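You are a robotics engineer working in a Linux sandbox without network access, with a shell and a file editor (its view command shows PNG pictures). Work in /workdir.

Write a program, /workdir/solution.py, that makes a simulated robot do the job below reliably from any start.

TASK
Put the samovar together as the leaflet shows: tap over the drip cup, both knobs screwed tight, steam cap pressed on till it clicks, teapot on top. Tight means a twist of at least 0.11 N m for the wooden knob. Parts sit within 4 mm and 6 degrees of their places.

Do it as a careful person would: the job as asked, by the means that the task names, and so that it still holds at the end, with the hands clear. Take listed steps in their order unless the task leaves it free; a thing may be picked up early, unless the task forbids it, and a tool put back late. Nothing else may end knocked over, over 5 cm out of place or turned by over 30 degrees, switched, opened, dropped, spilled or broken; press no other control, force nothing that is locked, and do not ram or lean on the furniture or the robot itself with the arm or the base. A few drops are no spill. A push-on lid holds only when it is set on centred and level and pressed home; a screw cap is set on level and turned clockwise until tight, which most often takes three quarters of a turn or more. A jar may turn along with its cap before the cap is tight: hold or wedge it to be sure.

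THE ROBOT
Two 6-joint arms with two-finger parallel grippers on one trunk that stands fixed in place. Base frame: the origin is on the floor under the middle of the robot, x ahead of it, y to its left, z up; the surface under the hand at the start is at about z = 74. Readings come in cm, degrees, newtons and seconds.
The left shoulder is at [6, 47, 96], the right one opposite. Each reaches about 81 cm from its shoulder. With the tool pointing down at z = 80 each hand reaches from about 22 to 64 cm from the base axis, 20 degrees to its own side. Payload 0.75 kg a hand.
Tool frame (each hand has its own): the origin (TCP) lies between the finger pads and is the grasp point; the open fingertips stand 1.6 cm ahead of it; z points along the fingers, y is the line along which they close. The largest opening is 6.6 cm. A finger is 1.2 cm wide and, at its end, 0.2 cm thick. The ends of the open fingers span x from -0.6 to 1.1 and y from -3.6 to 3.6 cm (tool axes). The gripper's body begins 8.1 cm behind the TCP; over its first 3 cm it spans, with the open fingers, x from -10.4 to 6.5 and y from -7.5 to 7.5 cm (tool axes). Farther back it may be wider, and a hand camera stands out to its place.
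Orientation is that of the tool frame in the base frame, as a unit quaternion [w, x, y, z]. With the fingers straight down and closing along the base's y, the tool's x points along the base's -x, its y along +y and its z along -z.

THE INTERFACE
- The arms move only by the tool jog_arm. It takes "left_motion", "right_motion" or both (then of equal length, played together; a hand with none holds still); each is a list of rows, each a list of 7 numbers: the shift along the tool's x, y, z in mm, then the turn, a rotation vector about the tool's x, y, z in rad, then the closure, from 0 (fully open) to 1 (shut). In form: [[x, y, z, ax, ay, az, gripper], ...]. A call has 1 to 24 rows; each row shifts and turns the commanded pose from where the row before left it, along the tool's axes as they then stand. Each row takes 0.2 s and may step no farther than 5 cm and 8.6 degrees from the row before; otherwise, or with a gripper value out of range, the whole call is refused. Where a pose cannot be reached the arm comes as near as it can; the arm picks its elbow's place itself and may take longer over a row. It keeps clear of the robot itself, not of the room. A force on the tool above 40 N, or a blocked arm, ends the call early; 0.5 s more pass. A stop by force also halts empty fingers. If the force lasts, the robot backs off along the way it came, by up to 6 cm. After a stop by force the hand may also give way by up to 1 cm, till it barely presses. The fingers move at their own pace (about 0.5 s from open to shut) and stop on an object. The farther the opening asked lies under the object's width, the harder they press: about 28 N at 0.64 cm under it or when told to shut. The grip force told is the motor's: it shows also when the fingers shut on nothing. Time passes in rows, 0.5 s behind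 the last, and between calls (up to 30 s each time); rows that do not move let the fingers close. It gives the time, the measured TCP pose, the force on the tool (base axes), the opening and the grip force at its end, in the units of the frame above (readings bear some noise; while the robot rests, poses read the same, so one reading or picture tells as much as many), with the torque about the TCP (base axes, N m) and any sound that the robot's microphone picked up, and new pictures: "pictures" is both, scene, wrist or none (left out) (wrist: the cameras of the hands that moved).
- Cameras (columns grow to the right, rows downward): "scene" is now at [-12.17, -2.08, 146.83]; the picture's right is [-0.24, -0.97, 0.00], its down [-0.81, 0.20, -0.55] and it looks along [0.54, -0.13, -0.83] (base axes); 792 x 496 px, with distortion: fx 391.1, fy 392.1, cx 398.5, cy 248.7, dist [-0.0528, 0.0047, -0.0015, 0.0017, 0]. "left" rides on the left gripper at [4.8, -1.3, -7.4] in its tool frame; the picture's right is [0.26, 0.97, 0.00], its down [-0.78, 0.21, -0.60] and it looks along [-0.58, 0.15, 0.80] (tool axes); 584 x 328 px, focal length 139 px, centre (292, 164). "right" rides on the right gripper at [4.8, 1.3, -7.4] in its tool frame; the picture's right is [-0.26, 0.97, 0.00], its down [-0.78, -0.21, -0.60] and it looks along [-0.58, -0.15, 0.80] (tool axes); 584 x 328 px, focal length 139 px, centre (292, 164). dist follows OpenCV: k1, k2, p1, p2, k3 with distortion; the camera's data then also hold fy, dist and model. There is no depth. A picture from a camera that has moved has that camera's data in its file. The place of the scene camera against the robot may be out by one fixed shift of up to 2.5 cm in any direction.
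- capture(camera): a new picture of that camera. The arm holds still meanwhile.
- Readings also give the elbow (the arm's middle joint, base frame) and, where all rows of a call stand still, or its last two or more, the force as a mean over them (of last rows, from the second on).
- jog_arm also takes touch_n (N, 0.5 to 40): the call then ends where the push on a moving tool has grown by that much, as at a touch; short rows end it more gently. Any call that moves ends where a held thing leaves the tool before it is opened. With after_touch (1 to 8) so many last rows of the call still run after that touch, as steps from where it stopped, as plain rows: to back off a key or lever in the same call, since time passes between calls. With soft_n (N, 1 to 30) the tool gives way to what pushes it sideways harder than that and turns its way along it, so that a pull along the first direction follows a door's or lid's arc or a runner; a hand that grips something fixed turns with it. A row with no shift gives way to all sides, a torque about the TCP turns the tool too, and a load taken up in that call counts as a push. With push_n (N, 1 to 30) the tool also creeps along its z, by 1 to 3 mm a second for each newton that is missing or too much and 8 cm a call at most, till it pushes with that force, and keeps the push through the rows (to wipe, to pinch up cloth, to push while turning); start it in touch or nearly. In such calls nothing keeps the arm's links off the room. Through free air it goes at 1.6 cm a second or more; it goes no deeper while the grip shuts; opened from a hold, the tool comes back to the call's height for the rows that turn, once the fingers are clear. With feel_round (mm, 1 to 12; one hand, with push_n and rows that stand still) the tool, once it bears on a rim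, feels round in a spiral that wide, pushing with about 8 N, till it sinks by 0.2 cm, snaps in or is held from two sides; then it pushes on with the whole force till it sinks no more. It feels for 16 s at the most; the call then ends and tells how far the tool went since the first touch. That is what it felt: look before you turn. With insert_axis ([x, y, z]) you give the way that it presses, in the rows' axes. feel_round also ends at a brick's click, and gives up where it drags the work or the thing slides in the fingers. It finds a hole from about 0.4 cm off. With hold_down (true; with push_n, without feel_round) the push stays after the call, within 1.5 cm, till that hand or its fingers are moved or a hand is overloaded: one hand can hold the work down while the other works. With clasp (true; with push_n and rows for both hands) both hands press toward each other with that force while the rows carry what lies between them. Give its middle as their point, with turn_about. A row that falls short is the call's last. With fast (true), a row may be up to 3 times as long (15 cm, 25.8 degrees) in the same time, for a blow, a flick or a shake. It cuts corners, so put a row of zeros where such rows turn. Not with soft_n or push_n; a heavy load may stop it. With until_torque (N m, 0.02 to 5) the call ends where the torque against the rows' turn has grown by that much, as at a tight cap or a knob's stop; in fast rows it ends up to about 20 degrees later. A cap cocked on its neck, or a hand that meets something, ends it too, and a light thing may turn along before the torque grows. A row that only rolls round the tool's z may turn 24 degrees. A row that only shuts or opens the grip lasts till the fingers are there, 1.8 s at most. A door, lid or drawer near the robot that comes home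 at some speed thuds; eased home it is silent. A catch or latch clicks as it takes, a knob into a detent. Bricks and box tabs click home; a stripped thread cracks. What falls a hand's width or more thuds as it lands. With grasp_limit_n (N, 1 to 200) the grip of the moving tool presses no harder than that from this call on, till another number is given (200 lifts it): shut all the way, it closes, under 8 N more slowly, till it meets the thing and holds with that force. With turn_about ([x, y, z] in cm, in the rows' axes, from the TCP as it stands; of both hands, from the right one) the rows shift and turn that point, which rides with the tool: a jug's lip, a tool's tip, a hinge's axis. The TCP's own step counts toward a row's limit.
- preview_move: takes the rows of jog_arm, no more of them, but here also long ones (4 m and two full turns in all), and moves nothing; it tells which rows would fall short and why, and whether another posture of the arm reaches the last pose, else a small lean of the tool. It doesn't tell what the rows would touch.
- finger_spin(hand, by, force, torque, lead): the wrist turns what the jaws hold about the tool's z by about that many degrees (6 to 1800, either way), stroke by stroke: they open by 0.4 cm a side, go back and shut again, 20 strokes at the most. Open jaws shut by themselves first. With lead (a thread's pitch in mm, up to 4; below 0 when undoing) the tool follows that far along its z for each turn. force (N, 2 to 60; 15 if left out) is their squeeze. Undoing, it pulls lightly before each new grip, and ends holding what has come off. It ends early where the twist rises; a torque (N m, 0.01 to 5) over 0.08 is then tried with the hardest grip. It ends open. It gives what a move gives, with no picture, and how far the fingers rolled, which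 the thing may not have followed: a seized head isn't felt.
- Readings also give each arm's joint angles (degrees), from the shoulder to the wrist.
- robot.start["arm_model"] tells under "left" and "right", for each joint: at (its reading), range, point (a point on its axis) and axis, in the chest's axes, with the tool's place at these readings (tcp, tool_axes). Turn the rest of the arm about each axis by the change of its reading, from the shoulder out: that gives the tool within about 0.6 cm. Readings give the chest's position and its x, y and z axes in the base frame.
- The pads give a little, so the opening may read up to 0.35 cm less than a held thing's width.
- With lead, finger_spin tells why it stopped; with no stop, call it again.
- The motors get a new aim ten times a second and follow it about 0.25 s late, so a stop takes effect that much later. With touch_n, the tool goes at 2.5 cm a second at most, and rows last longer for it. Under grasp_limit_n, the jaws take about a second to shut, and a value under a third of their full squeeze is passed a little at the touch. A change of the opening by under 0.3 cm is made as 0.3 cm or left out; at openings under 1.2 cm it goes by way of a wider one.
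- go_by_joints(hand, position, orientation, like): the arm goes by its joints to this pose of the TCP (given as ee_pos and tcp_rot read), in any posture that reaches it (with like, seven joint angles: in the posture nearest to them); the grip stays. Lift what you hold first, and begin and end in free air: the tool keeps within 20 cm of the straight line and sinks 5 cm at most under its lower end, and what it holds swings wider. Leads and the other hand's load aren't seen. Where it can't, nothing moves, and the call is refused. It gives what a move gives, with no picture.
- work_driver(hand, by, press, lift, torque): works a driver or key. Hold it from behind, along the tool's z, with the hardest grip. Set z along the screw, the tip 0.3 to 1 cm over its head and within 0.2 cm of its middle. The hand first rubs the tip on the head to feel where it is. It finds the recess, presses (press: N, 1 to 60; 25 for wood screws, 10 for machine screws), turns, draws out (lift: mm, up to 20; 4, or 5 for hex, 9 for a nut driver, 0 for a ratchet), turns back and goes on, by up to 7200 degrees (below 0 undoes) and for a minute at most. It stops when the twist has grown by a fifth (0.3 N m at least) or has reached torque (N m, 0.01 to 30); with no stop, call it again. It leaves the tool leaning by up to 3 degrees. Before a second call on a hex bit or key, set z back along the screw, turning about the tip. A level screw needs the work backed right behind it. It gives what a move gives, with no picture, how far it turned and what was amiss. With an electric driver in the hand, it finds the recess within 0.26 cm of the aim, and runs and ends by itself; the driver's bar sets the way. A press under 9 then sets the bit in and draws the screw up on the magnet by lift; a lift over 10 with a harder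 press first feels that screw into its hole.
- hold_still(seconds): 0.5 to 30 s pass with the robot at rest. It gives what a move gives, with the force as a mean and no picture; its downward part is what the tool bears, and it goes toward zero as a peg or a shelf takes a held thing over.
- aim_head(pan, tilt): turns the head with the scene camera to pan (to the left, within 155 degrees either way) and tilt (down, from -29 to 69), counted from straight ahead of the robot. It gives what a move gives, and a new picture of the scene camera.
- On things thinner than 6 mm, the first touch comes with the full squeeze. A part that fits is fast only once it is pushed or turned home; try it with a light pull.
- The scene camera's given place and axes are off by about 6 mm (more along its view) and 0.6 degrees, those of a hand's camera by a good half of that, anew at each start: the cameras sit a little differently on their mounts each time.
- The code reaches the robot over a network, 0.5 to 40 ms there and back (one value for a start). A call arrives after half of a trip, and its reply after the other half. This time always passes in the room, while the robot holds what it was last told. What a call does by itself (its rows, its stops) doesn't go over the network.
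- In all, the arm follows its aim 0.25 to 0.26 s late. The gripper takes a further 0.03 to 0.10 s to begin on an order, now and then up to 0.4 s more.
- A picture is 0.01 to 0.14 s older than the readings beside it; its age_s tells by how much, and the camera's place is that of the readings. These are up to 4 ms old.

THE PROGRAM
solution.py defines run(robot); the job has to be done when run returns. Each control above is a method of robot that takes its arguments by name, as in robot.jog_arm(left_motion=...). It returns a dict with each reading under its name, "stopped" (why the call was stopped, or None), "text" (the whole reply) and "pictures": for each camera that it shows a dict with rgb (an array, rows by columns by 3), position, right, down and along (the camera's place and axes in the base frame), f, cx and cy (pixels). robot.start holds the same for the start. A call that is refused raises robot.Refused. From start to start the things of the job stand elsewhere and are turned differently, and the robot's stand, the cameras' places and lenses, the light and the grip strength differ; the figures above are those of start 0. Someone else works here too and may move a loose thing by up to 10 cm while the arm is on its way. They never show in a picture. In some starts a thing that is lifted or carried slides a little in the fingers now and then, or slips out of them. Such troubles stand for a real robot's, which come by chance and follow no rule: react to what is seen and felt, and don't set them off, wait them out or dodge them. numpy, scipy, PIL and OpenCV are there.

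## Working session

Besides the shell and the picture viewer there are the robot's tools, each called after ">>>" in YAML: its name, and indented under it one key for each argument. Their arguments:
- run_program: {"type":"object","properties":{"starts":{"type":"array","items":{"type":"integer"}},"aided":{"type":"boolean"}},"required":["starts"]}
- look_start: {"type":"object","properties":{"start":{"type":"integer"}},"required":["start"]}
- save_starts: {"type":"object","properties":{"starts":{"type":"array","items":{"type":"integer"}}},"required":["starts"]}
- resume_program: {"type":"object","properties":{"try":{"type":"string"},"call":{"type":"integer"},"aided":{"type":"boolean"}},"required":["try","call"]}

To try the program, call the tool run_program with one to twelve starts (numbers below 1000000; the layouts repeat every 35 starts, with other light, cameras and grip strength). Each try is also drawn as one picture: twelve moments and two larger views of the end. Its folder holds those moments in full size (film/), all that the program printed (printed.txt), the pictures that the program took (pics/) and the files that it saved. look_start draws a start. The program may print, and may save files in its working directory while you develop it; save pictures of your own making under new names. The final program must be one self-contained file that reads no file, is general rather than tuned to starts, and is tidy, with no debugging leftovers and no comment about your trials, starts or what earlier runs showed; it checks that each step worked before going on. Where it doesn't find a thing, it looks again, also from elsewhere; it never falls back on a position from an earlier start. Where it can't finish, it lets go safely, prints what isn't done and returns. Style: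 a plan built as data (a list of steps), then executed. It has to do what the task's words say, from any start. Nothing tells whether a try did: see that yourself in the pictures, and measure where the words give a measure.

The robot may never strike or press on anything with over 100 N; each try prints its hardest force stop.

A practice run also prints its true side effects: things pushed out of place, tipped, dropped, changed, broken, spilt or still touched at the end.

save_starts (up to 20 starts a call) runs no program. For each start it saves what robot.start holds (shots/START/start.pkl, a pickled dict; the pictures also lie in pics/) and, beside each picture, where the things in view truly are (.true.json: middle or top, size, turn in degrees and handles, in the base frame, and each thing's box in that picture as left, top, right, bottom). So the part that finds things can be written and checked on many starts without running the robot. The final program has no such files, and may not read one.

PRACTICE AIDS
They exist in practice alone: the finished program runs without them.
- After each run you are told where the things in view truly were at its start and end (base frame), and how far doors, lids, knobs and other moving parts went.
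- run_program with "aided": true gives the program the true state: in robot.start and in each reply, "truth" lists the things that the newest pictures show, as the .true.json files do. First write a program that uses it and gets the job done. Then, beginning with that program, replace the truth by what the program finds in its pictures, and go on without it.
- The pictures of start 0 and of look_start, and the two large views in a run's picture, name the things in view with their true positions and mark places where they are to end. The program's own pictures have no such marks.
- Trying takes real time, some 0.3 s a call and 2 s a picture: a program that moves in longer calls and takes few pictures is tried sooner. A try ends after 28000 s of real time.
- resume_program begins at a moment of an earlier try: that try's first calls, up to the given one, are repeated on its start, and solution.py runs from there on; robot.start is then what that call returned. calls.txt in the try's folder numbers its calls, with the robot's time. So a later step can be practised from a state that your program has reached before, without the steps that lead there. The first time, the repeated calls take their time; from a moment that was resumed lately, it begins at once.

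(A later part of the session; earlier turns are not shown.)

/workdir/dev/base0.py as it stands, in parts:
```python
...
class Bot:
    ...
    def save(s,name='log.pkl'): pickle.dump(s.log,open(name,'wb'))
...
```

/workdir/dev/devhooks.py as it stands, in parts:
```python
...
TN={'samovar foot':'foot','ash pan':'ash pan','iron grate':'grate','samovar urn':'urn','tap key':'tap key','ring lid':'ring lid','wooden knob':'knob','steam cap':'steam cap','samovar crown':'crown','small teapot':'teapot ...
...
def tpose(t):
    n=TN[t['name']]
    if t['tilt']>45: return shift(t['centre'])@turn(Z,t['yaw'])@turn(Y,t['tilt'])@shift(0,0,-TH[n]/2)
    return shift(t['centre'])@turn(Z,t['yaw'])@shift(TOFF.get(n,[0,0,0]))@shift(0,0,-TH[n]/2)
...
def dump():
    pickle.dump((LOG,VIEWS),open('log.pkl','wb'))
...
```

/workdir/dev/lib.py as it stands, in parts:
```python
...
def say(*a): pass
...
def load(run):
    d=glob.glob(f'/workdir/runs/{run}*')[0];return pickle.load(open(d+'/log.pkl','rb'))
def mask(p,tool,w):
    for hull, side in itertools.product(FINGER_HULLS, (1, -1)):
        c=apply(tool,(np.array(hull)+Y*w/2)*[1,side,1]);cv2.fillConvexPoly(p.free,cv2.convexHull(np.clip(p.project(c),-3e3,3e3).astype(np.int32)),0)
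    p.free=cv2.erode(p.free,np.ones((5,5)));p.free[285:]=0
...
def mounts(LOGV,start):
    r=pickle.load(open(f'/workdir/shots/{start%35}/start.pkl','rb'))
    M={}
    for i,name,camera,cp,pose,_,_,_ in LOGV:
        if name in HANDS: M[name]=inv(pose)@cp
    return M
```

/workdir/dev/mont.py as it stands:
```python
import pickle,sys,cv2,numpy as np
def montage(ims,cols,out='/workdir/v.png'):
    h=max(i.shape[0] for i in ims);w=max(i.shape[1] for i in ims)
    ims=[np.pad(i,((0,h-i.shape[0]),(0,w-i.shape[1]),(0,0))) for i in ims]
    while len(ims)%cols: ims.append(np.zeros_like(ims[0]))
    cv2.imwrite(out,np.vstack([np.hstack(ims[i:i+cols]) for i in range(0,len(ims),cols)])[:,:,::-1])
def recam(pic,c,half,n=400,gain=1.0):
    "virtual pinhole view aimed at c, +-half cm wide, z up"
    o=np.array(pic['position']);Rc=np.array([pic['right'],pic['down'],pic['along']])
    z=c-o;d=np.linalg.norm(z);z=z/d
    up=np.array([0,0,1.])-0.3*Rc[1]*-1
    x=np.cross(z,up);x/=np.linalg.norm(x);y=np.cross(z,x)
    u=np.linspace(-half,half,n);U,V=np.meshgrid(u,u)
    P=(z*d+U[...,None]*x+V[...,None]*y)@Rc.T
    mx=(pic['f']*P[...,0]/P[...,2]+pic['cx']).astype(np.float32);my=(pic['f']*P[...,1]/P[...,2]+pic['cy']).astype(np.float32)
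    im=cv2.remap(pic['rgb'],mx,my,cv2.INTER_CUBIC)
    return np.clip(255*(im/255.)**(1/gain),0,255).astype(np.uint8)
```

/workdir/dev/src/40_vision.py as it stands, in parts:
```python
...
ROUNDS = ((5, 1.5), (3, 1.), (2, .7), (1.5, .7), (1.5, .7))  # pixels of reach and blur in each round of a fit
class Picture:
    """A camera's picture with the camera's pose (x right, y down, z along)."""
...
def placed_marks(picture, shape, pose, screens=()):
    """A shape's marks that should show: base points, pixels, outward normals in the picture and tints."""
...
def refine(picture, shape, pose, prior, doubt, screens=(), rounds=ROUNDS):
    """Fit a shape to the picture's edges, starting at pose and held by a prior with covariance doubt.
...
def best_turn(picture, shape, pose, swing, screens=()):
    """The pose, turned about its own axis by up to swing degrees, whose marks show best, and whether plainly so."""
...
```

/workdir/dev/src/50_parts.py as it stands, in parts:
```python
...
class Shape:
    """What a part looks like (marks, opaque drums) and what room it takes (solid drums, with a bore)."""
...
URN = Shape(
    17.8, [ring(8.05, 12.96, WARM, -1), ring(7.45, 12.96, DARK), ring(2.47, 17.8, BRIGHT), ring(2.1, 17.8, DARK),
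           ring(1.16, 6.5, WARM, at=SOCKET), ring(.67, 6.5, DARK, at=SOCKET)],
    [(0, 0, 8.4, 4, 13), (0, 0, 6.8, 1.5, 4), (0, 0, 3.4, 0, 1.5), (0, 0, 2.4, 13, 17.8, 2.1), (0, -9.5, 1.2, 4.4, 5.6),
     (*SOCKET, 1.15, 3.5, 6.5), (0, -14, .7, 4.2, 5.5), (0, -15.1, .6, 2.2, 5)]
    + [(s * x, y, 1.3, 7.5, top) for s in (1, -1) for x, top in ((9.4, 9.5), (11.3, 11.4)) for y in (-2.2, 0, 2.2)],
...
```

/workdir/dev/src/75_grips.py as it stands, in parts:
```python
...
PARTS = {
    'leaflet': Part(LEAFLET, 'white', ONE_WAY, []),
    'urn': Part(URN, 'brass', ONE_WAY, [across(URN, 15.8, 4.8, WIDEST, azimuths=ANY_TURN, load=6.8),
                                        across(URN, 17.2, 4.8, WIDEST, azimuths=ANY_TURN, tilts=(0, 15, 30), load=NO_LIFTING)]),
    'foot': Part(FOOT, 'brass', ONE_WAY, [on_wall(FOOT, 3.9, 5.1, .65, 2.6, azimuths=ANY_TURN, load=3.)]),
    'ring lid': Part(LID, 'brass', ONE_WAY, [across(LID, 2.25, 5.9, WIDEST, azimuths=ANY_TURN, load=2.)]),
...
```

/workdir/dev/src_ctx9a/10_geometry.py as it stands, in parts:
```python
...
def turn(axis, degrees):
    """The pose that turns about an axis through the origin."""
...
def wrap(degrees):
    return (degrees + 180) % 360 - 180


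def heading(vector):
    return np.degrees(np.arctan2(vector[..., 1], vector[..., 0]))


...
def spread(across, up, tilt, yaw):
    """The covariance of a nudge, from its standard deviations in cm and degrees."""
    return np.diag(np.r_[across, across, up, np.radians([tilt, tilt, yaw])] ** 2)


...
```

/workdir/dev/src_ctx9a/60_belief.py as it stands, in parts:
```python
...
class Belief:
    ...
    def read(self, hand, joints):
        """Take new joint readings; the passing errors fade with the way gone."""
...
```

View /workdir/v.png

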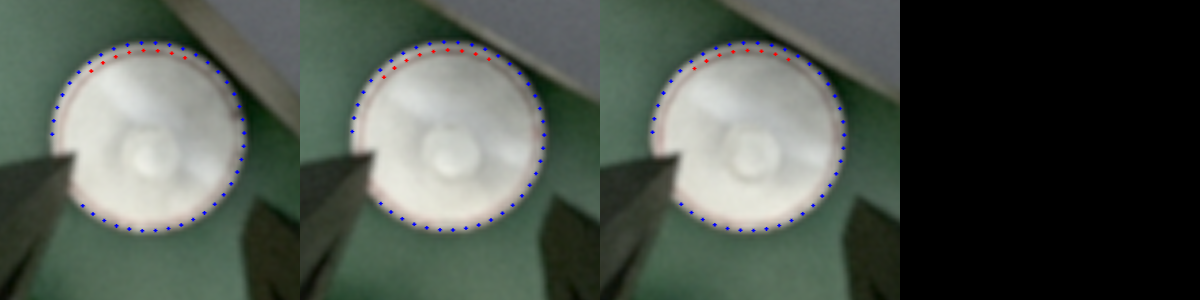

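```bash
cd /workdir/dev; cat > lo.py <<'E'
import glob,re,collections
C=collections.Counter();ex=[]
for d in sorted(glob.glob('/workdir/runs/027*')+glob.glob('/workdir/runs/031*')):
    try: T=open(d+'/say.txt').read().split('\n')
    except: continue
    for k in T:
        m=re.match(r'\[(\d+)\]\s+spot (.{11}) (ok |BAD) d(\d+) sh([\d.]+) n(\d+)/(\d+).*true-fit \[([^]]*)\] yaw (\S+) tilt (\S+)',k)
        if not m or m[2].strip()!='foot': continue
        e=max(abs(float(x)) for x in m[8].split());s=float(m[5]);n=int(m[7])
        C[e>1.5,min(int(s*10),4),n>=60]+=1
        if e<1.5 and s<.2 and n>=60: ex.append(f'{d[-3:]}:{m[1]} d{m[4]} {s} n{n}')
print(sorted(C.items()));print(ex[:40])
E
python3 lo.py; cat > uy.py <<'E'
exec(open('lib.py').read())
PINS=Shape(URN.height,URN.edges[4:],URN.solid,URN.opaque,urn_outline);R=[]
for d in sorted(glob.glob('/workdir/runs/031*'))[:int(sys.argv[1])]:
    L,V=pickle.load(open(d+'/log.pkl','rb'));M=mounts(V,0);seen=set()
    for i,name,camera,cp,pose,others,good,share in V:
        h=camera.split()[0];r=L[i-1][2]
        if name!='urn' or i in seen or share<.3 or i%2: continue
        seen.add(i);t=[t for t in r.get('truth',[]) if t['name']=='samovar urn']
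        if not t or t[0]['tilt']>2 or norm(tpose(t[0])[:3,3]-pose[:3,3])>1.2: continue
        p=Picture(r['pictures'][h],cp)
        if h!='scene': mask(p,cp@inv(M[h]),r[h+'_width'])
        scr=[(PARTS[n].shape,g) for n,g in others];start=pose@turn(Z,wrap(t[0]['yaw']-heading(pose[:3,0]))+np.random.uniform(-10,10))
        f,plain=best_turn(p,PINS,start,20,scr)
        R.append((h=='scene',pose[2,3]>75,plain,wrap(heading(f[:3,0])-t[0]['yaw']),len(placed_marks(p,PINS,f,scr)[0]),int(d[-3:]),i))
R=np.array(R,float);np.save('/tmp/uy.npy',R)
for sc,up in itertools.product((0,1),repeat=2):
    r=R[(R[:,0]==sc)&(R[:,1]==up)];pl=r[r[:,2]==1]
    print('scene' if sc else 'wrist','up' if up else 'table',len(r),'plain',len(pl),'rms %.1f'%np.sqrt((pl[abs(pl[:,3])<4,3]**2).mean()),'wrong',[tuple(map(int,x[3:])) for x in pl if abs(x[3])>=4])
E
time python3 uy.py 12
```

```text
[((False, 0, False), 1), ((False, 1, False), 2), ((False, 1, True), 10), ((False, 2, False), 6), ((False, 2, True), 12), ((False, 3, False), 6), ((False, 3, True), 39), ((False, 4, False), 359), ((False, 4, True), 748), ((True, 0, False), 1), ((True, 0, True), 4), ((True, 4, True), 24)]
['147:294 d45 0.19 n73', '147:334 d45 0.19 n75', '147:373 d45 0.19 n72', '147:412 d45 0.19 n74', '154:66 d53 0.15 n60', '173:415 d52 0.13 n170', '173:455 d52 0.14 n171', '173:494 d52 0.14 n171', '173:533 d52 0.14 n172', '173:572 d52 0.14 n171']
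wrist table 84 plain 27 rms 1.1 wrong [(-4, 95, 149, 280), (10, 66, 151, 8), (8, 65, 154, 252)]
wrist up 109 plain 21 rms 1.2 wrong [(9, 86, 153, 1174), (9, 73, 153, 1176)]
scene table 8 plain 4 rms 1.3 wrong []
scene up 9 plain 5 rms 0.5 wrong []
real	0m21.820s
user	0m21.614s
sys	0m0.360s
```

```bash
cd /workdir/dev; cat > uy.py <<'E'
exec(open('lib.py').read())
R=[];NAME=sys.argv[1];TNM={v:k for k,v in TN.items()}[NAME];S=PARTS[NAME].shape;rng=np.random.default_rng(0)
for d in sorted(glob.glob('/workdir/runs/031*')+glob.glob('/workdir/runs/027*')):
    try: L,V=pickle.load(open(d+'/log.pkl','rb'))
    except: continue
    M=mounts(V,0);seen=set()
    for i,name,camera,cp,pose,others,good,share in V:
        h=camera.split()[0];r=L[i-1][2]
        if name!=NAME or i in seen or share<.3 or (i%3 and h!='scene') or pose[2,3]<78: continue
        seen.add(i);t=[t for t in r.get('truth',[]) if t['name']==TNM]
        if not t or t[0]['tilt']>2 or norm(tpose(t[0])[:3,3]-pose[:3,3])>1.2: continue
        p=Picture(r['pictures'][h],cp)
        if h!='scene': mask(p,cp@inv(M[h]),r[h+'_width'])
        R.append((int(d[-3:]),i,h,dict(r['pictures'][h]),cp,np.packbits(p.free),others,pose@turn(Z,wrap(t[0]['yaw']-heading(pose[:3,0]))),t[0]['yaw']))
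pickle.dump(R,open('/tmp/uy.pkl','wb'));print(len(R))
E
cat > uy2.py <<'E'
exec(open('lib.py').read())
S=PARTS[sys.argv[1]].shape;rng=np.random.default_rng(0);R=[]
for run,i,h,data,cp,free,others,pose,yaw in pickle.load(open('/tmp/uy.pkl','rb')):
    p=Picture(data,cp);p.free=np.unpackbits(free)[:p.free.size].reshape(p.free.shape);scr=[(PARTS[n].shape,g) for n,g in others]
    start=pose@turn(Z,rng.uniform(-8,8));F=[]
    for g in start@turn(Z,np.arange(-16,17,4)):
        f,_,sh,n=refine(p,S,g,g,spread(.15,.15,.5,2),scr,ROUNDS[1:4]);F.append((n*(sh-.3),wrap(heading(f[:3,0])-yaw),n))
    F=np.array(F);b=F[F[:,0].argmax()];m=b[0]-F[abs(F[:,1]-b[1])>3,0].max()
    R.append((h=='scene',m,b[1],b[2],run,i))
R=np.array(R,float)
for sc in (0,1):
    r=R[R[:,0]==sc]
    for lo,hi in ((0,2),(2,4),(4,6),(6,9),(9,14),(14,999)):
        q=r[(r[:,1]>=lo)&(r[:,1]<hi)];ok=abs(q[:,2])<3
        print('scene' if sc else 'wrist',lo,hi,len(q),'rms %.1f'%np.sqrt((q[ok,2]**2).mean()) if ok.any() else '','wrong',(~ok).sum(),[tuple(map(int,x[2:])) for x in q[~ok]][:4] if lo>3 else '')
E
python3 uy.py urn; time python3 uy2.py urn
```

```text
168
wrist 0 2 41 rms 1.2 wrong 20 
wrist 2 4 16 rms 0.9 wrong 1 
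wrist 4 6 7 rms 1.1 wrong 0 []
wrist 6 9 17 rms 1.1 wrong 0 []
wrist 9 14 32 rms 0.6 wrong 0 []
wrist 14 999 22 rms 0.5 wrong 0 []
scene 0 2 1  wrong 1 
scene 2 4 0  wrong 0 
scene 4 6 2 rms 0.7 wrong 0 []
scene 6 9 2 rms 0.9 wrong 0 []
scene 9 14 4 rms 1.1 wrong 0 []
scene 14 999 24 rms 0.5 wrong 0 []
real	0m21.956s
user	0m21.975s
sys	0m0.168s
```

```bash
cd /workdir/dev; python3 uy.py teapot; python3 uy2.py teapot;  python3 uy.py "tap key"; sed 's/np.arange(-16,17,4)/np.arange(-24,25,6)/' uy2.py > uy3.py; python3 uy3.py "tap key"; sed -n 20,40p src/55_hand.py; grep -n "def spread" -A4 src/10_geometry.py
```

```text
47
wrist 0 2 1  wrong 1 
wrist 2 4 2 rms 0.2 wrong 0 
wrist 4 6 0  wrong 0 []
wrist 6 9 5 rms 0.6 wrong 0 []
wrist 9 14 8 rms 0.6 wrong 0 []
wrist 14 999 10 rms 0.4 wrong 0 []
scene 0 2 0  wrong 0 
scene 2 4 0  wrong 0 
scene 4 6 0  wrong 0 []
scene 6 9 0  wrong 0 []
scene 9 14 4 rms 0.8 wrong 0 []
scene 14 999 17 rms 0.8 wrong 0 []
70
wrist 0 2 29 rms 1.9 wrong 16 
wrist 2 4 9 rms 1.3 wrong 3 
wrist 4 6 9 rms 1.8 wrong 2 [(-3, 44, 149, 396), (-13, 33, 151, 654)]
wrist 6 9 1 rms 0.0 wrong 0 []
wrist 9 14 0  wrong 0 []
wrist 14 999 1 rms 1.0 wrong 0 []
scene 0 2 18 rms 1.8 wrong 8 
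scene 2 4 2 rms 0.3 wrong 1 
scene 4 6 1  wrong 1 [(17, 57, 153, 1323)]
scene 6 9 0  wrong 0 []
scene 9 14 0  wrong 0 []
scene 14 999 0  wrong 0 []
        for start, end, outward in np.array(lines):
            start, end = (np.array([start, end]) + Y * WIDEST / 2) * [1, side, 1]
            edges.append(line(start, end, outward * [1, side, 1], DARK, pitch=.15))
    return Shape(0, edges, [(0, 0, 0, 0, 0)])


def hand_balls(opening):
    """Balls (x, y, z, radius) in the tool's frame that cover the fingers and the gripper."""
    balls = [(x, side * (opening + thick) / 2, z, thick / 2) for z, back, front, thick in FINGER_SECTIONS
             for x in np.linspace(back + thick / 2, front - thick / 2, 3) for side in (1, -1)]
    balls += [(x, y, -10, 2.4) for x in (-8.5, -5.3, -2, 1.3, 4.6) for y in (-5.8, -2, 2, 5.8)]
    return np.array(balls + [(4.8, 0, -8.2, 2.6), (0, 0, -14, 5), (0, 0, -19, 5)])


def arm_balls(hand, joints, balls):
    """Middles and radii of the balls that ride on the tool and of those that cover the forearm."""
    frames = chain(hand, joints)
    forearm = apply(frames[2], np.outer(np.linspace(0, FOREARM, 7), Z))
    return np.concatenate([apply(frames[-1], balls[:, :3]), forearm], -2), np.r_[balls[:, 3], [5] * 7]
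57:def spread(across, up, tilt, yaw):
58-    """The covariance of a nudge, from its standard deviations in cm and degrees."""
59-    return np.diag(np.r_[across, across, up, np.radians([tilt, tilt, yaw])] ** 2)
60-
61-
```

```bash
cd /workdir/dev; python3 - <<'E'
exec(open('lib.py').read())
import re
for s,h in (('142','right'),('151','left'),('153','right')):
    L,V=load('031_start'+s);T=open(f'/workdir/runs/031_start{s}/say.txt').read()
    c=[int(m[1]) for m in re.finditer(r'\[(\d+)\]   press',T)];c=[i for k,i in enumerate(c) if i==c[0]+k]
    print(s,'; '.join(f"{np.array(L[i-1][2][h+'_mean force']).round(0)} {np.array(L[i-1][2][h+'_ee_pos'])-L[c[0]-1][2][h+'_ee_pos']}" for i in c[::3]+c[-1:]))
E
cat src/20_kinematics.py | grep -n "def torques" -A14
cat > lo.py <<'E'
import glob,re,collections
ex=[];n0=0
for d in sorted(glob.glob('/workdir/runs/027*')+glob.glob('/workdir/runs/031*')):
    try: T=open(d+'/say.txt').read().split('\n')
    except: continue
    for k in T:
        m=re.match(r'\[(\d+)\]\s+spot (.{11}) (ok |BAD) d(\d+) sh([\d.]+) n(\d+)/(\d+).*true-fit \[([^]]*)\] yaw (\S+) tilt (\S+)',k)
        if not m: continue
        e=max(abs(float(x)) for x in m[8].split());s=float(m[5]);n=int(m[7])
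        if e<1.5 and s<.1 and n>=60 and int(m[10])<5: ex.append(f'{d[-3:]}:{m[1]} {m[2].strip()} d{m[4]} n{n}')
print(len(ex),ex[:30])
E
python3 lo.py
```

```text
142 [-2. -3.  3.] [0. 0. 0.]; [-3. -6.  9.] [ 0.05  0.07 -0.04]; [-2. -4. 13.] [ 0.11  0.14 -0.16]; [-1. -3. 15.] [ 0.14  0.17 -0.46]; [-2. -3. 21.] [ 0.13  0.21 -0.58]; [-3. -6. 21.] [ 0.1   0.23 -0.58]; [-1. -2. 27.] [ 0.08  0.24 -0.6 ]
151 [-1.  3.  3.] [0. 0. 0.]; [-2.  3.  7.] [ 0.05 -0.08  0.02]; [-3.  6. 13.] [ 0.1  -0.15 -0.03]; [-2.  4. 15.] [ 0.22 -0.33 -0.26]; [-3.  6. 15.] [ 0.19 -0.31 -0.39]
153 [-1. -1.  4.] [0. 0. 0.]; [-1. -2.  8.] [ 0.04  0.1  -0.04]; [-3. -6. 13.] [-0.02  0.29 -0.05]; [-4. -5. 14.] [-0.12  0.45 -0.07]; [-4. -4. 17.] [-0.13  0.54 -0.2 ]
44:def torques(hand, joints, load):
45-    """What the arm's weight and a load (N) at the tool put on each joint, in N m."""
46-    frames = chain(hand, joints)
47-    weights = [(2, 8.85), (3, 7.65), (6, 2.45 + load)]
48-    return np.stack([sum(weight * np.cross(frames[at][..., :3, 3] - frames[k][..., :3, 3], frames[k][..., :3, :3] @ axis)[..., 2]
49-                         for at, weight in weights if at > k) for k, axis in enumerate(JOINT_AXES)], -1) / 100
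50-
51-
52-def leeway(joints):
53-    """Degrees to the nearest limit of the working range."""
54-    return np.minimum(joints - LOWEST, HIGHEST - joints).min(-1)
55-
56-
57-def read_pose(reply, hand):
58-    pose = shift(reply[hand + '_ee_pos'])
12 ['104:724 tap key d27 n66', '104:780 tap key d73 n93', '104:816 tap key d25 n73', '104:819 tap key d73 n93', '104:855 tap key d25 n74', '104:858 tap key d73 n93', '104:894 tap key d25 n74', '104:897 tap key d73 n93', '104:933 tap key d25 n74', '151:819 urn d62 n79', '151:926 tap key d74 n68', '153:100 urn d33 n88']
```

```bash
cd /workdir/dev; wc -l src/*; cat build.sh; cat src/00_head.py src/10_geometry.py src/50_parts.py
```

```text
    10 src/00_head.py
    70 src/10_geometry.py
    69 src/20_kinematics.py
    74 src/30_marks.py
   161 src/40_vision.py
   128 src/50_parts.py
    38 src/55_hand.py
   128 src/60_belief.py
    69 src/65_room.py
   161 src/70_arm.py
    59 src/75_grips.py
   154 src/77_finder.py
    22 src/78_plan.py
   185 src/80_rig.py
    95 src/82_survey.py
   306 src/85_planner.py
   105 src/88_approach.py
   266 src/90_hands.py
   158 src/95_job.py
  2258 total
#!/bin/bash
# dev build: all modules + hooks + optional experiment file
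cd /workdir/dev
{ for f in src/*.py; do cat $f; echo; echo; done; cat devhooks.py; [ -n "$1" ] && cat "$@"; } > /workdir/solution.py
python3 -c "import ast;ast.parse(open('/workdir/solution.py').read())"
import copy
import itertools
from collections import namedtuple

import cv2
import numpy as np
from numpy.linalg import inv, norm
from scipy.spatial.transform import Rotation


# ---------------------------------------------------------------- geometry
# Lengths are in cm. A pose is a 4 x 4 matrix; most helpers also take stacks of them.

X, Y, Z = np.eye(3)


def turn(axis, degrees):
    """The pose that turns about an axis through the origin."""
    degrees = np.asarray(degrees, float)
    vectors = np.radians(degrees).reshape(-1, 1) * axis
    out = np.tile(np.eye(4), (len(vectors), 1, 1))
    out[:, :3, :3] = Rotation.from_rotvec(vectors).as_matrix()
    return out.reshape(degrees.shape + (4, 4))


def shift(*vector):
    out = np.eye(4)
    out[:3, 3] = np.hstack(vector)
    return out


def apply(pose, points):
    return points @ np.swapaxes(pose[..., :3, :3], -1, -2) + pose[..., None, :3, 3]


def nudge(pose, step):
    """Shift a pose by step[:3] and turn it about its origin by step[3:] (rad), in base axes."""
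    out = pose.copy()
    out[:3, :3] = Rotation.from_rotvec(step[3:]).as_matrix() @ pose[:3, :3]
    out[:3, 3] += step[:3]
    return out


def between(start, end):
    """The step that nudges start to end."""
    spin = Rotation.from_matrix(end[:3, :3] @ start[:3, :3].T).as_rotvec()
    return np.r_[end[:3, 3] - start[:3, 3], spin]


def unit(vectors):
    return vectors / np.maximum(norm(vectors, axis=-1, keepdims=True), 1e-9)


def wrap(degrees):
    return (degrees + 180) % 360 - 180


def heading(vector):
    return np.degrees(np.arctan2(vector[..., 1], vector[..., 0]))


def lean(pose):
    """Degrees between a pose's z and the vertical."""
    return np.degrees(np.arccos(np.clip(pose[2, 2], -1, 1)))


def spread(across, up, tilt, yaw):
    """The covariance of a nudge, from its standard deviations in cm and degrees."""
    return np.diag(np.r_[across, across, up, np.radians([tilt, tilt, yaw])] ** 2)


def raised(poses, height):
    return shift(0, 0, height) @ poses


def placed_at(places, rest):
    """Poses for places (x, y, yaw) of a part that rests like this at the origin."""
    poses = turn(Z, places[:, 2]) @ rest
    poses[:, :2, 3] = places[:, :2]
    return poses
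# ---------------------------------------------------------------- parts
# A part's origin is the middle of its underside. The tap, the drip cup and the steam nipple lie toward -y.

STUDS = [(6.2, 0), (-6.2, 0)]
NIPPLE = (0, -5.8)
SOCKET = (0, -12.25)


class Shape:
    """What a part looks like (marks, opaque drums) and what room it takes (solid drums, with a bore)."""

    def __init__(self, height, edges, solid, opaque=(), outlines=lambda eye: [], screen=None):
        self.height = height
        self.edges = edges
        self.outlines = outlines
        self.opaque = opaque
        self.solid = np.array([(*drum, -9)[:6] for drum in solid], float)
        self.screen = screen or [(x, y, radius + .1, low, high) for x, y, radius, low, high, _ in self.solid]
        self.radius = (np.hypot(*self.solid[:, :2].T) + self.solid[:, 2]).max()

    def marks(self, eye):
        return np.vstack(self.edges + self.outlines(eye))


def plate_edges():
    sides = [turn(Z, angle)[:3, :3] for angle in (0, 90, 180, 270)]
    return ([line(side @ [-6, 6, 1.68], side @ [6, 6, 1.68], side @ Y, WARM) for side in sides[:2] + sides[3:]]
            + [line([s * 2.4, -6, 1.68], [s * 6, -6, 1.68], -Y, WARM) for s in (1, -1)]
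            + [line([s * 2.04, -7, 1.32], [s * 2.04, -12.5, 1.32], s * X, WARM) for s in (1, -1)])


def urn_outline(eye):
    handles = [rod([s * 11.63, -2.2, 10.47], [s * 11.63, 2.2, 10.47], .87, WARM, eye) for s in (1, -1)]
    pipes = [rod([0, y0, z0], [0, y1, z1], .5, WARM, eye) for y0, z0, y1, z1 in ((-8.6, 5, -10.8, 5), (-15.1, 4, -15.2, 2.4))]
    return handles + pipes + [outline([(1.08, 3.7), (1.14, 6.3)], WARM, eye, shift(SOCKET, 0), ends=False)]


def key_outline(eye):
    bow = [(.8, 3.05), (1.6, 4.33), (1.46, 5.64), (0, 6.3)]
    rows = [outline([(.45, 0), (.6, 2.4), (.9, 2.45), (.9, 2.75)], WARM, eye)]
    for side, face, ((x0, z0), (x1, z1)) in itertools.product((1, -1), (Y, -Y), zip(bow, bow[1:])):
        start, end = np.array([side * x0, 0, z0]) + .27 * face, np.array([side * x1, 0, z1]) + .27 * face
        rim = unit(np.array([side * (z1 - z0), 0, x0 - x1]))
        if (eye - start) @ rim * ((eye - start) @ face) < 0:
            rows.append(line(start, end, rim + face, WARM, pitch=.25))
    return rows


def knob_outline(eye):
    rows = outline([(1., 0), (1., 1.15), (1.22, 1.6), (1.23, 3.02), (.66, 3.55)], BROWN, eye)
    rows[rows[:, 2] < .1, 12] = WARM
    return [rows]


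def stud_outlines(eye, knobs):
    return [KNOB.marks(eye - (*at, 1)) + np.r_[at, 1, [0] * 10] if at in knobs
            else outline([(.29, 1.), (.29, 1.75)], COOL, eye, shift(at, 0)) for at in STUDS]


def lid_pins(knobs=(), rings=()):
    """What shows the lid's turn, with or without its rings: the nipple, and the studs or the knobs that sit on them."""
    opaque = LID.opaque + [(*at, radius, low + 1, high + 1) for at in knobs for _, _, radius, low, high in KNOB.opaque]
    return Shape(LID.height, [*rings, LID.edges[-1]], LID.solid, opaque, lambda eye: stud_outlines(eye, knobs))


def teapot_outline(eye):
    body = [(2.8, .3), (3.7, 1.2), (4.25, 2.4), (4.63, 3.7), (4.46, 5), (3.92, 6.1), (3.4, 6.8)]
    rods = [((4.9, 3.7), (5.9, 4.4), .7), ((6.3, 5.8), (7.25, 7.5), .43), ((-5.15, 6.5), (-6.35, 6.25), .42),
            ((-6.9, 4.8), (-7.05, 5.55), .42)]
    return [outline(body, BRIGHT, eye, ends=False)] + [rod([x0, 0, z0], [x1, 0, z1], radius, BRIGHT, eye)
                                                        for (x0, z0), (x1, z1), radius in rods]


FOOT = Shape(
    6.2, plate_edges() + [ring(4.25, 6.2, WARM, -1), ring(4.2, 6.2, BRIGHT, 1), ring(3.6, 6.2, DARK),
                          ring(2.66, 3.02, WARM, at=(0, -15.15))],
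    [(0, 0, 4.25, 3.8, 6.2, 3.55), (0, 0, 4.25, 1.7, 3.8, 2.8), (0, 0, 6.3, 0, 1.7), (0, -8, 2.4, .8, 1.4),
     (0, -11.5, 2.4, .8, 1.4), (0, -15.15, 2.7, 0, 3.1)] + [(x, y, 2.2, 0, 1.7) for x in (-4.4, 4.4) for y in (-4.4, 4.4)],
    opaque=[(0, 0, 3.4, 1.8, 6.1), (0, 0, 4.1, 1.8, 5.5), (0, -15.15, 2.3, 1.5, 2.8)])
PAN = Shape(
    2., [ring(2.6, 2, BRIGHT), ring(2.39, 2, DARK), ring(.53, 2, BRIGHT)],
    [(0, 0, 2.6, 0, 2, 2.35), (0, 0, 2.6, 0, .25), (0, 0, .55, 0, 2)], screen=[(0, 0, 2.7, 0, 2)])
GRATE = Shape(
    2.8, [ring(3.35, .3, DARK, -1), ring(3.35, 0, DARK, 1)],
    [(0, 0, 3.35, 0, .35), (0, 0, .6, 0, 2.8)], opaque=[(0, 0, .7, 0, 2.8)])
URN = Shape(
    17.8, [ring(8.05, 12.96, WARM, -1), ring(7.45, 12.96, DARK), ring(2.47, 17.8, BRIGHT), ring(2.1, 17.8, DARK),
           ring(1.16, 6.5, WARM, at=SOCKET), ring(.67, 6.5, DARK, at=SOCKET)],
    [(0, 0, 8.4, 4, 13), (0, 0, 6.8, 1.5, 4), (0, 0, 3.4, 0, 1.5), (0, 0, 2.4, 13, 17.8, 2.1), (0, -9.5, 1.2, 4.4, 5.6),
     (*SOCKET, 1.15, 3.5, 6.5), (0, -14, .7, 4.2, 5.5), (0, -15.1, .6, 2.2, 5)]
    + [(s * x, y, 1.3, 7.5, top) for s in (1, -1) for x, top in ((9.4, 9.5), (11.3, 11.4)) for y in (-2.2, 0, 2.2)],
    opaque=[(0, 0, 2.05, 3, 17.7), (0, 0, 7.3, 2, 12.8), (0, 0, 8., 5, 11.5)],
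    outlines=urn_outline)
KEY = Shape(
    6.3, [], [(0, 0, .6, 0, 2.4), (0, 0, .9, 2.4, 2.8)] + [(x, 0, .35, 3 + abs(x), 6.3 - abs(x) / 2) for x in np.arange(-1.25, 1.3, .5)],
    opaque=[(0, 0, .8, 2.5, 2.7)] + [(x, 0, .22, 2.8 + 1.2 * abs(x), 6.1 - abs(x) / 2) for x in np.arange(-1.2, 1.3, .3)],
    outlines=key_outline, screen=[(0, 0, .9, 0, 3), (0, 0, 1.6, 3, 6.3)])
LID = Shape(
    3.4, [ring(8.1, .9, WARM), ring(7.56, 1, LINE), ring(3.97, 1, LINE), ring(2.55, 3.4, DARK), ring(.27, 1.84, DARK, at=NIPPLE)],
    [(0, 0, 8.1, 0, 1, 2.55), (0, 0, 2.95, 1, 3.4, 2.55), (*NIPPLE, .5, 1, 1.9)] + [(*at, .3, 1, 1.7) for at in STUDS],
    opaque=[(0, 0, 2.45, 1, 3.3), (0, 0, 2.9, 1.1, 2.9)], outlines=lambda eye: stud_outlines(eye, ()))
LID_RINGS = Shape(3.4, LID.edges[:-1], LID.solid, LID.opaque)
KNOB = Shape(
    3.6, [ring(1.01, .13, GLINT, 1)], [(0, 0, 1.05, 0, 1.3), (0, 0, 1.25, 1.3, 3.6)],
    opaque=[(0, 0, .95, .05, 1.6), (0, 0, 1.18, 1.65, 3.05)], outlines=knob_outline)
CAP_PROFILE = [(.89, 0), (.92, 1.59), (.43, 2.1)]
CAP = Shape(2.1, [ring(.95, 1.59, BRIGHT, 1)], [(0, 0, .95, 0, 2.1)], outlines=lambda eye: [outline(CAP_PROFILE, WARM, eye)])
CAP_BEFORE_BRASS = Shape(
    2.1, [ring(.95, 1.59, EITHER, 1), ring(.43, 2.1, EITHER)], CAP.solid, outlines=lambda eye: [outline(CAP_PROFILE, EITHER, eye)])
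CROWN = Shape(
    4.5, [ring(4.25, 4.5, WARM), ring(2.57, 3.19, DARK)],
    [(0, 0, 4.25, 3.2, 4.5, 4.05), (0, 0, 4.25, 2.8, 3.2, 2.55), (0, 0, 2.9, 0, 2.8, 2.55)],
    screen=[(0, 0, 4.35, 2.8, 4.5), (0, 0, 3, 0, 2.8)])
TEAPOT = Shape(
    7.9, [ring(2.78, 7.95, BRIGHT, -1), ring(2.25, 7.88, DARK, 1), ring(2.33, 6.9, DARK, -1)],
    [(0, 0, 4.55, 2, 5.4), (0, 0, 3.4, 0, 2), (0, 0, 3.7, 5.4, 6.3), (0, 0, 2.7, 6.3, 7.9, 2.24), (5.3, 0, 1, 2.5, 4.5),
     (6.8, 0, 1.1, 4, 7.8), (-4.8, 0, .9, 2.4, 6.9), (-6.5, 0, 1, 2.8, 6.9)],
    opaque=[(0, 0, 1.9, 1, 6), (0, 0, 4.2, 2.6, 5.2)], outlines=teapot_outline)
TEAPOT_LID = Shape(
    3.3, [ring(2.8, .7, BRIGHT, -1), ring(2.8, .6, BRIGHT, 1), ring(2.59, .87, LINE, 1)],
    [(0, 0, 2.1, 0, .6), (0, 0, 2.8, .6, 1), (0, 0, 1.8, 1, 1.5), (0, 0, .78, 1.5, 3.3)], opaque=[(0, 0, .8, 1.5, 3.3)])
BLOCK = Shape(
    2.2, [line(side @ [-a, b, 2.2], side @ [a, b, 2.2], side @ Y, WARM, -side @ Y)
          for side, a, b in [(turn(Z, angle)[:3, :3], *((3, 2), (2, 3))[angle // 90 % 2]) for angle in (0, 90, 180, 270)]],
    [(x, 0, 2.5, 0, 2.2) for x in (-1.3, 1.3)])
LEAFLET = Shape(
    27., [np.zeros((0, 13))], [(x, y, radius, bottom, top) for y, radius, bottom, top in ((0, 10.5, 0, 9), (1, 7.5, 9, 18), (2, 4.5, 18, 27))
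                               for x in np.linspace(radius - 22, 22 - radius, 7)] + [(x, -7, 3.5, 0, 9) for x in (-19, 19)])
```

```bash
cd /workdir/dev; cat src/60_belief.py src/75_grips.py src/78_plan.py
```

```text
# ---------------------------------------------------------------- belief

# An arm's flaws: lasting and passing joint errors (degrees), give under its own weight and
# under a newton of load, and errors of its mount and links.
FLAWS = np.r_[1, 1, 1, 1.8, 1.8, 2.2, .12, .12, .12, .2, .2, .2, .1, .1, .4, .015, .02, .08, .12, .12, .12, .15, .12, .12]
LASTING, PASSING, GIVE, BUILD = slice(0, 6), slice(6, 12), slice(12, 18), slice(18, 24)


class Belief:
    """A Kalman filter over the arms' flaws and the poses of things, each of which may ride on another."""

    def __init__(self):
        self.doubt = np.zeros((0, 0))
        self.slots, self.parents, self.offsets, self.joints = {}, {}, {}, {}
        self.flaws = {hand: np.zeros(len(FLAWS)) for hand in HANDS}
        self.loads = dict.fromkeys(HANDS, 0.)
        for hand in HANDS:
            self.reserve(hand, np.diag(FLAWS ** 2))

    def reserve(self, name, doubt):
        if name not in self.slots:
            self.slots[name] = slice(len(self.doubt), len(self.doubt) + len(doubt))
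            self.doubt = np.pad(self.doubt, (0, len(doubt)))
        slot = self.slots[name]
        self.doubt[slot] = self.doubt[:, slot] = 0
        self.doubt[slot, slot] = doubt

    def enter(self, name, offset, doubt, parent=None):
        self.reserve(name, doubt)
        self.parents[name], self.offsets[name] = parent, offset

    def swap(self, name, other):
        for table in (self.slots, self.parents, self.offsets):
            table[name], table[other] = table[other], table[name]

    def riders(self, name):
        """All that rides on a thing, and on that in turn."""
        return [rider for child, parent in self.parents.items() if parent == name for rider in [child, *self.riders(child)]]

    def loosen(self, name, doubt):
        """Allow for a move of a thing, whose covariance is given in base axes."""
        axes = np.kron(np.eye(2), self.pose(self.parents[name])[:3, :3])
        self.doubt[self.slots[name], self.slots[name]] += axes.T @ doubt @ axes

    def read(self, hand, joints):
        """Take new joint readings; the passing errors fade with the way gone."""
        way = abs(joints - self.joints.get(hand, joints))
        kept = np.exp(-(way + way.mean()) / 25)
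        rows = np.arange(len(self.doubt))[self.slots[hand]][PASSING]
        self.doubt[rows] *= kept[:, None]
        self.doubt[:, rows] *= kept
        self.doubt[rows, rows] += (1 - kept ** 2) * FLAWS[PASSING] ** 2
        self.flaws[hand][PASSING] *= kept
        self.joints[hand] = joints

    def tool(self, hand, joints):
        """The true pose of the tool at these readings, and its nudge for each flaw."""
        flaws = self.flaws[hand]
        frames = chain(hand, joints + flaws[LASTING] + flaws[PASSING])
        turns, lever = jacobian(frames), frames[-1][:3, 3] - SHOULDERS[hand]
        give = (turns * -turns[2] / [1, .3, .3, 1, .15, 1])[:, [1, 2, 4]]
        give = np.hstack([give, give * self.loads[hand]])
        build = np.zeros((6, 6))
        build[:3] = np.c_[np.eye(3), np.radians(np.cross(X, lever)), frames[1][:3, 2], frames[2][:3, 2]]
        build[3, 3] = np.radians(1)
        return nudge(frames[-1], give @ flaws[GIVE] + build @ flaws[BUILD]), np.hstack([turns, turns, give, build])

    def readings_for(self, hand, tool):
        """The joint readings at which the tool truly has this pose."""
        errors, wanted = self.flaws[hand][LASTING] + self.flaws[hand][PASSING], tool
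        for _ in range(3):
            joints = solve(hand, wanted) - errors
            wanted = nudge(chain(hand, joints + errors)[-1], between(self.tool(hand, joints)[0], tool))
        return joints

    def pose(self, name):
        if name is None:
            return np.eye(4)
        if name in HANDS:
            return self.tool(name, self.joints[name])[0]
        return self.pose(self.parents[name]) @ self.offsets[name]

    def slopes(self, name, origin):
        """How the state's errors move a thing, as a nudge about origin."""
        if name is None:
            return np.zeros((6, len(self.doubt)))
        if name in HANDS:
            out, (pose, own) = self.slopes(None, origin), self.tool(name, self.joints[name])
        else:
            parent = self.pose(self.parents[name])
            out, pose = self.slopes(self.parents[name], origin), parent @ self.offsets[name]
            own = np.kron(np.eye(2), parent[:3, :3])
        out[:, self.slots[name]] += np.vstack([own[:3] + np.cross(own[3:].T, origin - pose[:3, 3]).T, own[3:]])
        return out

    def relation(self, name, other):
        """The slopes of a thing's pose against another's, and its doubt."""
        origin = self.pose(name)[:3, 3]
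        slopes = self.slopes(name, origin) - self.slopes(other, origin)
        return slopes, slopes @ self.doubt @ slopes.T

    def hang(self, name, parent):
        """Let a thing ride on another from now on."""
        frame, change = self.pose(parent), np.eye(len(self.doubt))
        change[self.slots[name]] = np.kron(np.eye(2), frame[:3, :3].T) @ self.relation(name, parent)[0]
        self.doubt = change @ self.doubt @ change.T
        self.offsets[name], self.parents[name] = inv(frame) @ self.pose(name), parent

    def learn(self, name, other, information, pull):
        """Take a measurement of a thing against another, as its information and that times the nudge found."""
        slopes, doubt = self.relation(name, other)
        gain = self.doubt @ slopes.T @ inv(np.eye(6) + information @ doubt)
        self.doubt = self.doubt - gain @ information @ slopes @ self.doubt
        self.doubt = (self.doubt + self.doubt.T) / 2
        change = gain @ pull
        for hand in HANDS:
            self.flaws[hand] += change[self.slots[hand]]
        for thing, offset in self.offsets.items():
            self.offsets[thing] = nudge(offset, change[self.slots[thing]])

    def gauge(self, name, other, point, way, by, error):
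        """Take it as known, within error, that a point of a thing lies farther along a way than believed."""
        slopes = np.r_[way, np.cross(point - self.pose(name)[:3, 3], way)] / error
        self.learn(name, other, np.outer(slopes, slopes), slopes * by / error)

    def pin(self, name, other, pose, doubt):
        """Take it as known, within doubt, that a thing has this pose while the other is where it is believed."""
        self.learn(name, other, inv(doubt), inv(doubt) @ between(self.pose(name), pose))
# ---------------------------------------------------------------- grips

Grips = namedtuple('Grips', 'tools width opening rise load drawback')
ANY_TURN, ONE_WAY, UPRIGHT = tuple(range(0, 360, 15)), (0,), shift(0, 0, TABLE)
NO_LIFTING = 99.  # the load of a grip that serves only to slide or turn a part
# turns: those that leave the part as it was; rests: the ways in which it may be laid out; falls: those in which it may land
Part = namedtuple('Part', 'shape tone turns grips rests falls', defaults=[[UPRIGHT], []])


def grips(shape, places, width, opening, azimuths=ONE_WAY, tilts=(0, 10, 20, 30, 40, 48, 54), load=0., pad=PAD, drawback=0.):
    """Tool poses in a part's frame that put the pads on both sides of a place, along its y, and clear the part."""
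    tilts = sorted({sign * tilt for tilt in tilts for sign in (1, -1)})
    tools = np.array([turn(Z, azimuth) @ place @ turn(Y, tilt) @ DOWN @ shift(-pad)
                      for place in places for azimuth in azimuths for tilt in tilts])
    balls = hand_balls(opening)
    tools = tools[clearance(apply(tools, balls[:, :3]), balls[:, 3], [(shape, np.eye(4))], False) > .02]
    return Grips(tools, width, opening, shape.height - places[0][2, 3] + 3.5, load, drawback)


def across(shape, z, width, opening, **options):
    return grips(shape, [shift(0, 0, z)], width, opening, **options)


def on_wall(shape, radius, z, width, opening, **options):
    return grips(shape, [shift(0, radius, z), shift(0, -radius, z)], width, opening, **options)


def lying(height, axis, tilt):
    return shift(0, 0, TABLE + height) @ turn(axis, tilt)


ALL_ROUND = (0, 15, 35, 45, 55, 70, 90, 110, 125, 135, 143)
KNOB_PART = Part(KNOB, 'brown', ANY_TURN, [
    across(KNOB, 2.3, 2.5, 4.4, tilts=ALL_ROUND, pad=PAD * Z),
    grips(KNOB, [shift(0, 0, 1.8) @ turn(X, side) for side in (90, -90)], 3.6, 5.4, tilts=(0,), pad=.9 * Z)],
    rests=[UPRIGHT, lying(1.26, Y, 92)])
KEY_PART = Part(KEY, 'brass', (0, 180), [
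    across(KEY, 4.6, .54, 2.8, tilts=(0, 10, 20, 30, 40, 48, 54, 75)),
    across(KEY, 4.5, 3.2, 5., azimuths=(90,), tilts=(48, 54, 100), pad=np.array([.3, 0, 1.25]), drawback=4.)],
    falls=[lying(1.35, X, 99.5), lying(.44, Y, 75)])
CAP_PART = Part(CAP, 'brass', ANY_TURN, [across(CAP, 1.2, 1.9, 3.8, tilts=(0, 10, 20, 30, 40, 48, 54, 70, 90, 110, 135))],
                falls=[lying(.94, Y, 89), lying(1.79, Y, 135.5)])
PARTS = {
    'leaflet': Part(LEAFLET, 'white', ONE_WAY, []),
    'urn': Part(URN, 'brass', ONE_WAY, [across(URN, 15.8, 4.8, WIDEST, azimuths=ANY_TURN, load=6.8),
                                        across(URN, 17.2, 4.8, WIDEST, azimuths=ANY_TURN, tilts=(0, 15, 30), load=NO_LIFTING)]),
    'foot': Part(FOOT, 'brass', ONE_WAY, [on_wall(FOOT, 3.9, 5.1, .65, 2.6, azimuths=ANY_TURN, load=3.)]),
    'ring lid': Part(LID, 'brass', ONE_WAY, [across(LID, 2.25, 5.9, WIDEST, azimuths=ANY_TURN, load=2.)]),
    'teapot': Part(TEAPOT, 'white', ONE_WAY, [across(TEAPOT, 7.8, 5.3, WIDEST, azimuths=ANY_TURN, load=1.5)]),
    'crown': Part(CROWN, 'brass', ANY_TURN, [on_wall(CROWN, 4.15, 4.3, .25, 2., load=.8)]),
    'key block': Part(BLOCK, 'wood', (0, 180), []),
    'grate': Part(GRATE, 'black', ANY_TURN, [across(GRATE, 1.7, 1.2, 3., load=.8)]),
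    'teapot lid': Part(TEAPOT_LID, 'white', ANY_TURN, [across(TEAPOT_LID, 2.5, 1.56, 3.4)]),
    'ash pan': Part(PAN, 'steel', ANY_TURN, [across(PAN, 1.4, 1.1, 2.4, tilts=(0, 8, 16)), across(PAN, 1.3, 5.2, WIDEST)]),
    'tap key': KEY_PART,
    'first knob': KNOB_PART,
    'second knob': KNOB_PART,
    'steam cap': CAP_PART,
}
# ---------------------------------------------------------------- the plan
# Each step: a part, what it goes onto, its seat there, how deep it sinks from the first touch
# to the seat, how it is left there, and the parts that this may shift, which are checked again afterwards.

Step = namedtuple('Step', 'part onto seat depth finish disturbs', defaults=[()])
BODY = ('urn', 'tap key', 'ring lid')

PLAN = [
    Step('foot', None, (0, 0, 0), 0., 'slide'),
    Step('ash pan', 'foot', (0, 0, 2.2), 4., 'rest'),
    Step('grate', 'foot', (0, 0, 4.4), 1.8, 'rest'),
    Step('urn', 'foot', (0, 0, 5.4), .8, 'rest'),
    Step('tap key', 'urn', (*SOCKET, 4.15), 2.35, 'drop'),
    Step('ring lid', 'urn', (0, 0, 12.4), 5., 'rest'),
    Step('first knob', 'ring lid', (*STUDS[0], 1.), .8, 'screw', BODY),
    Step('second knob', 'ring lid', (*STUDS[1], 1.), .8, 'screw', BODY),
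    Step('steam cap', 'ring lid', (*NIPPLE, 1.), .85, 'press', BODY),
    Step('crown', 'ring lid', (0, 0, 3.4), 2., 'rest'),
    Step('teapot', 'crown', (0, 0, 3.19), 1.3, 'centre'),
    Step('teapot lid', 'teapot', (0, 0, 7.3), .6, 'rest', ('teapot',)),
]
STEPS = {step.part: step for step in PLAN}
```

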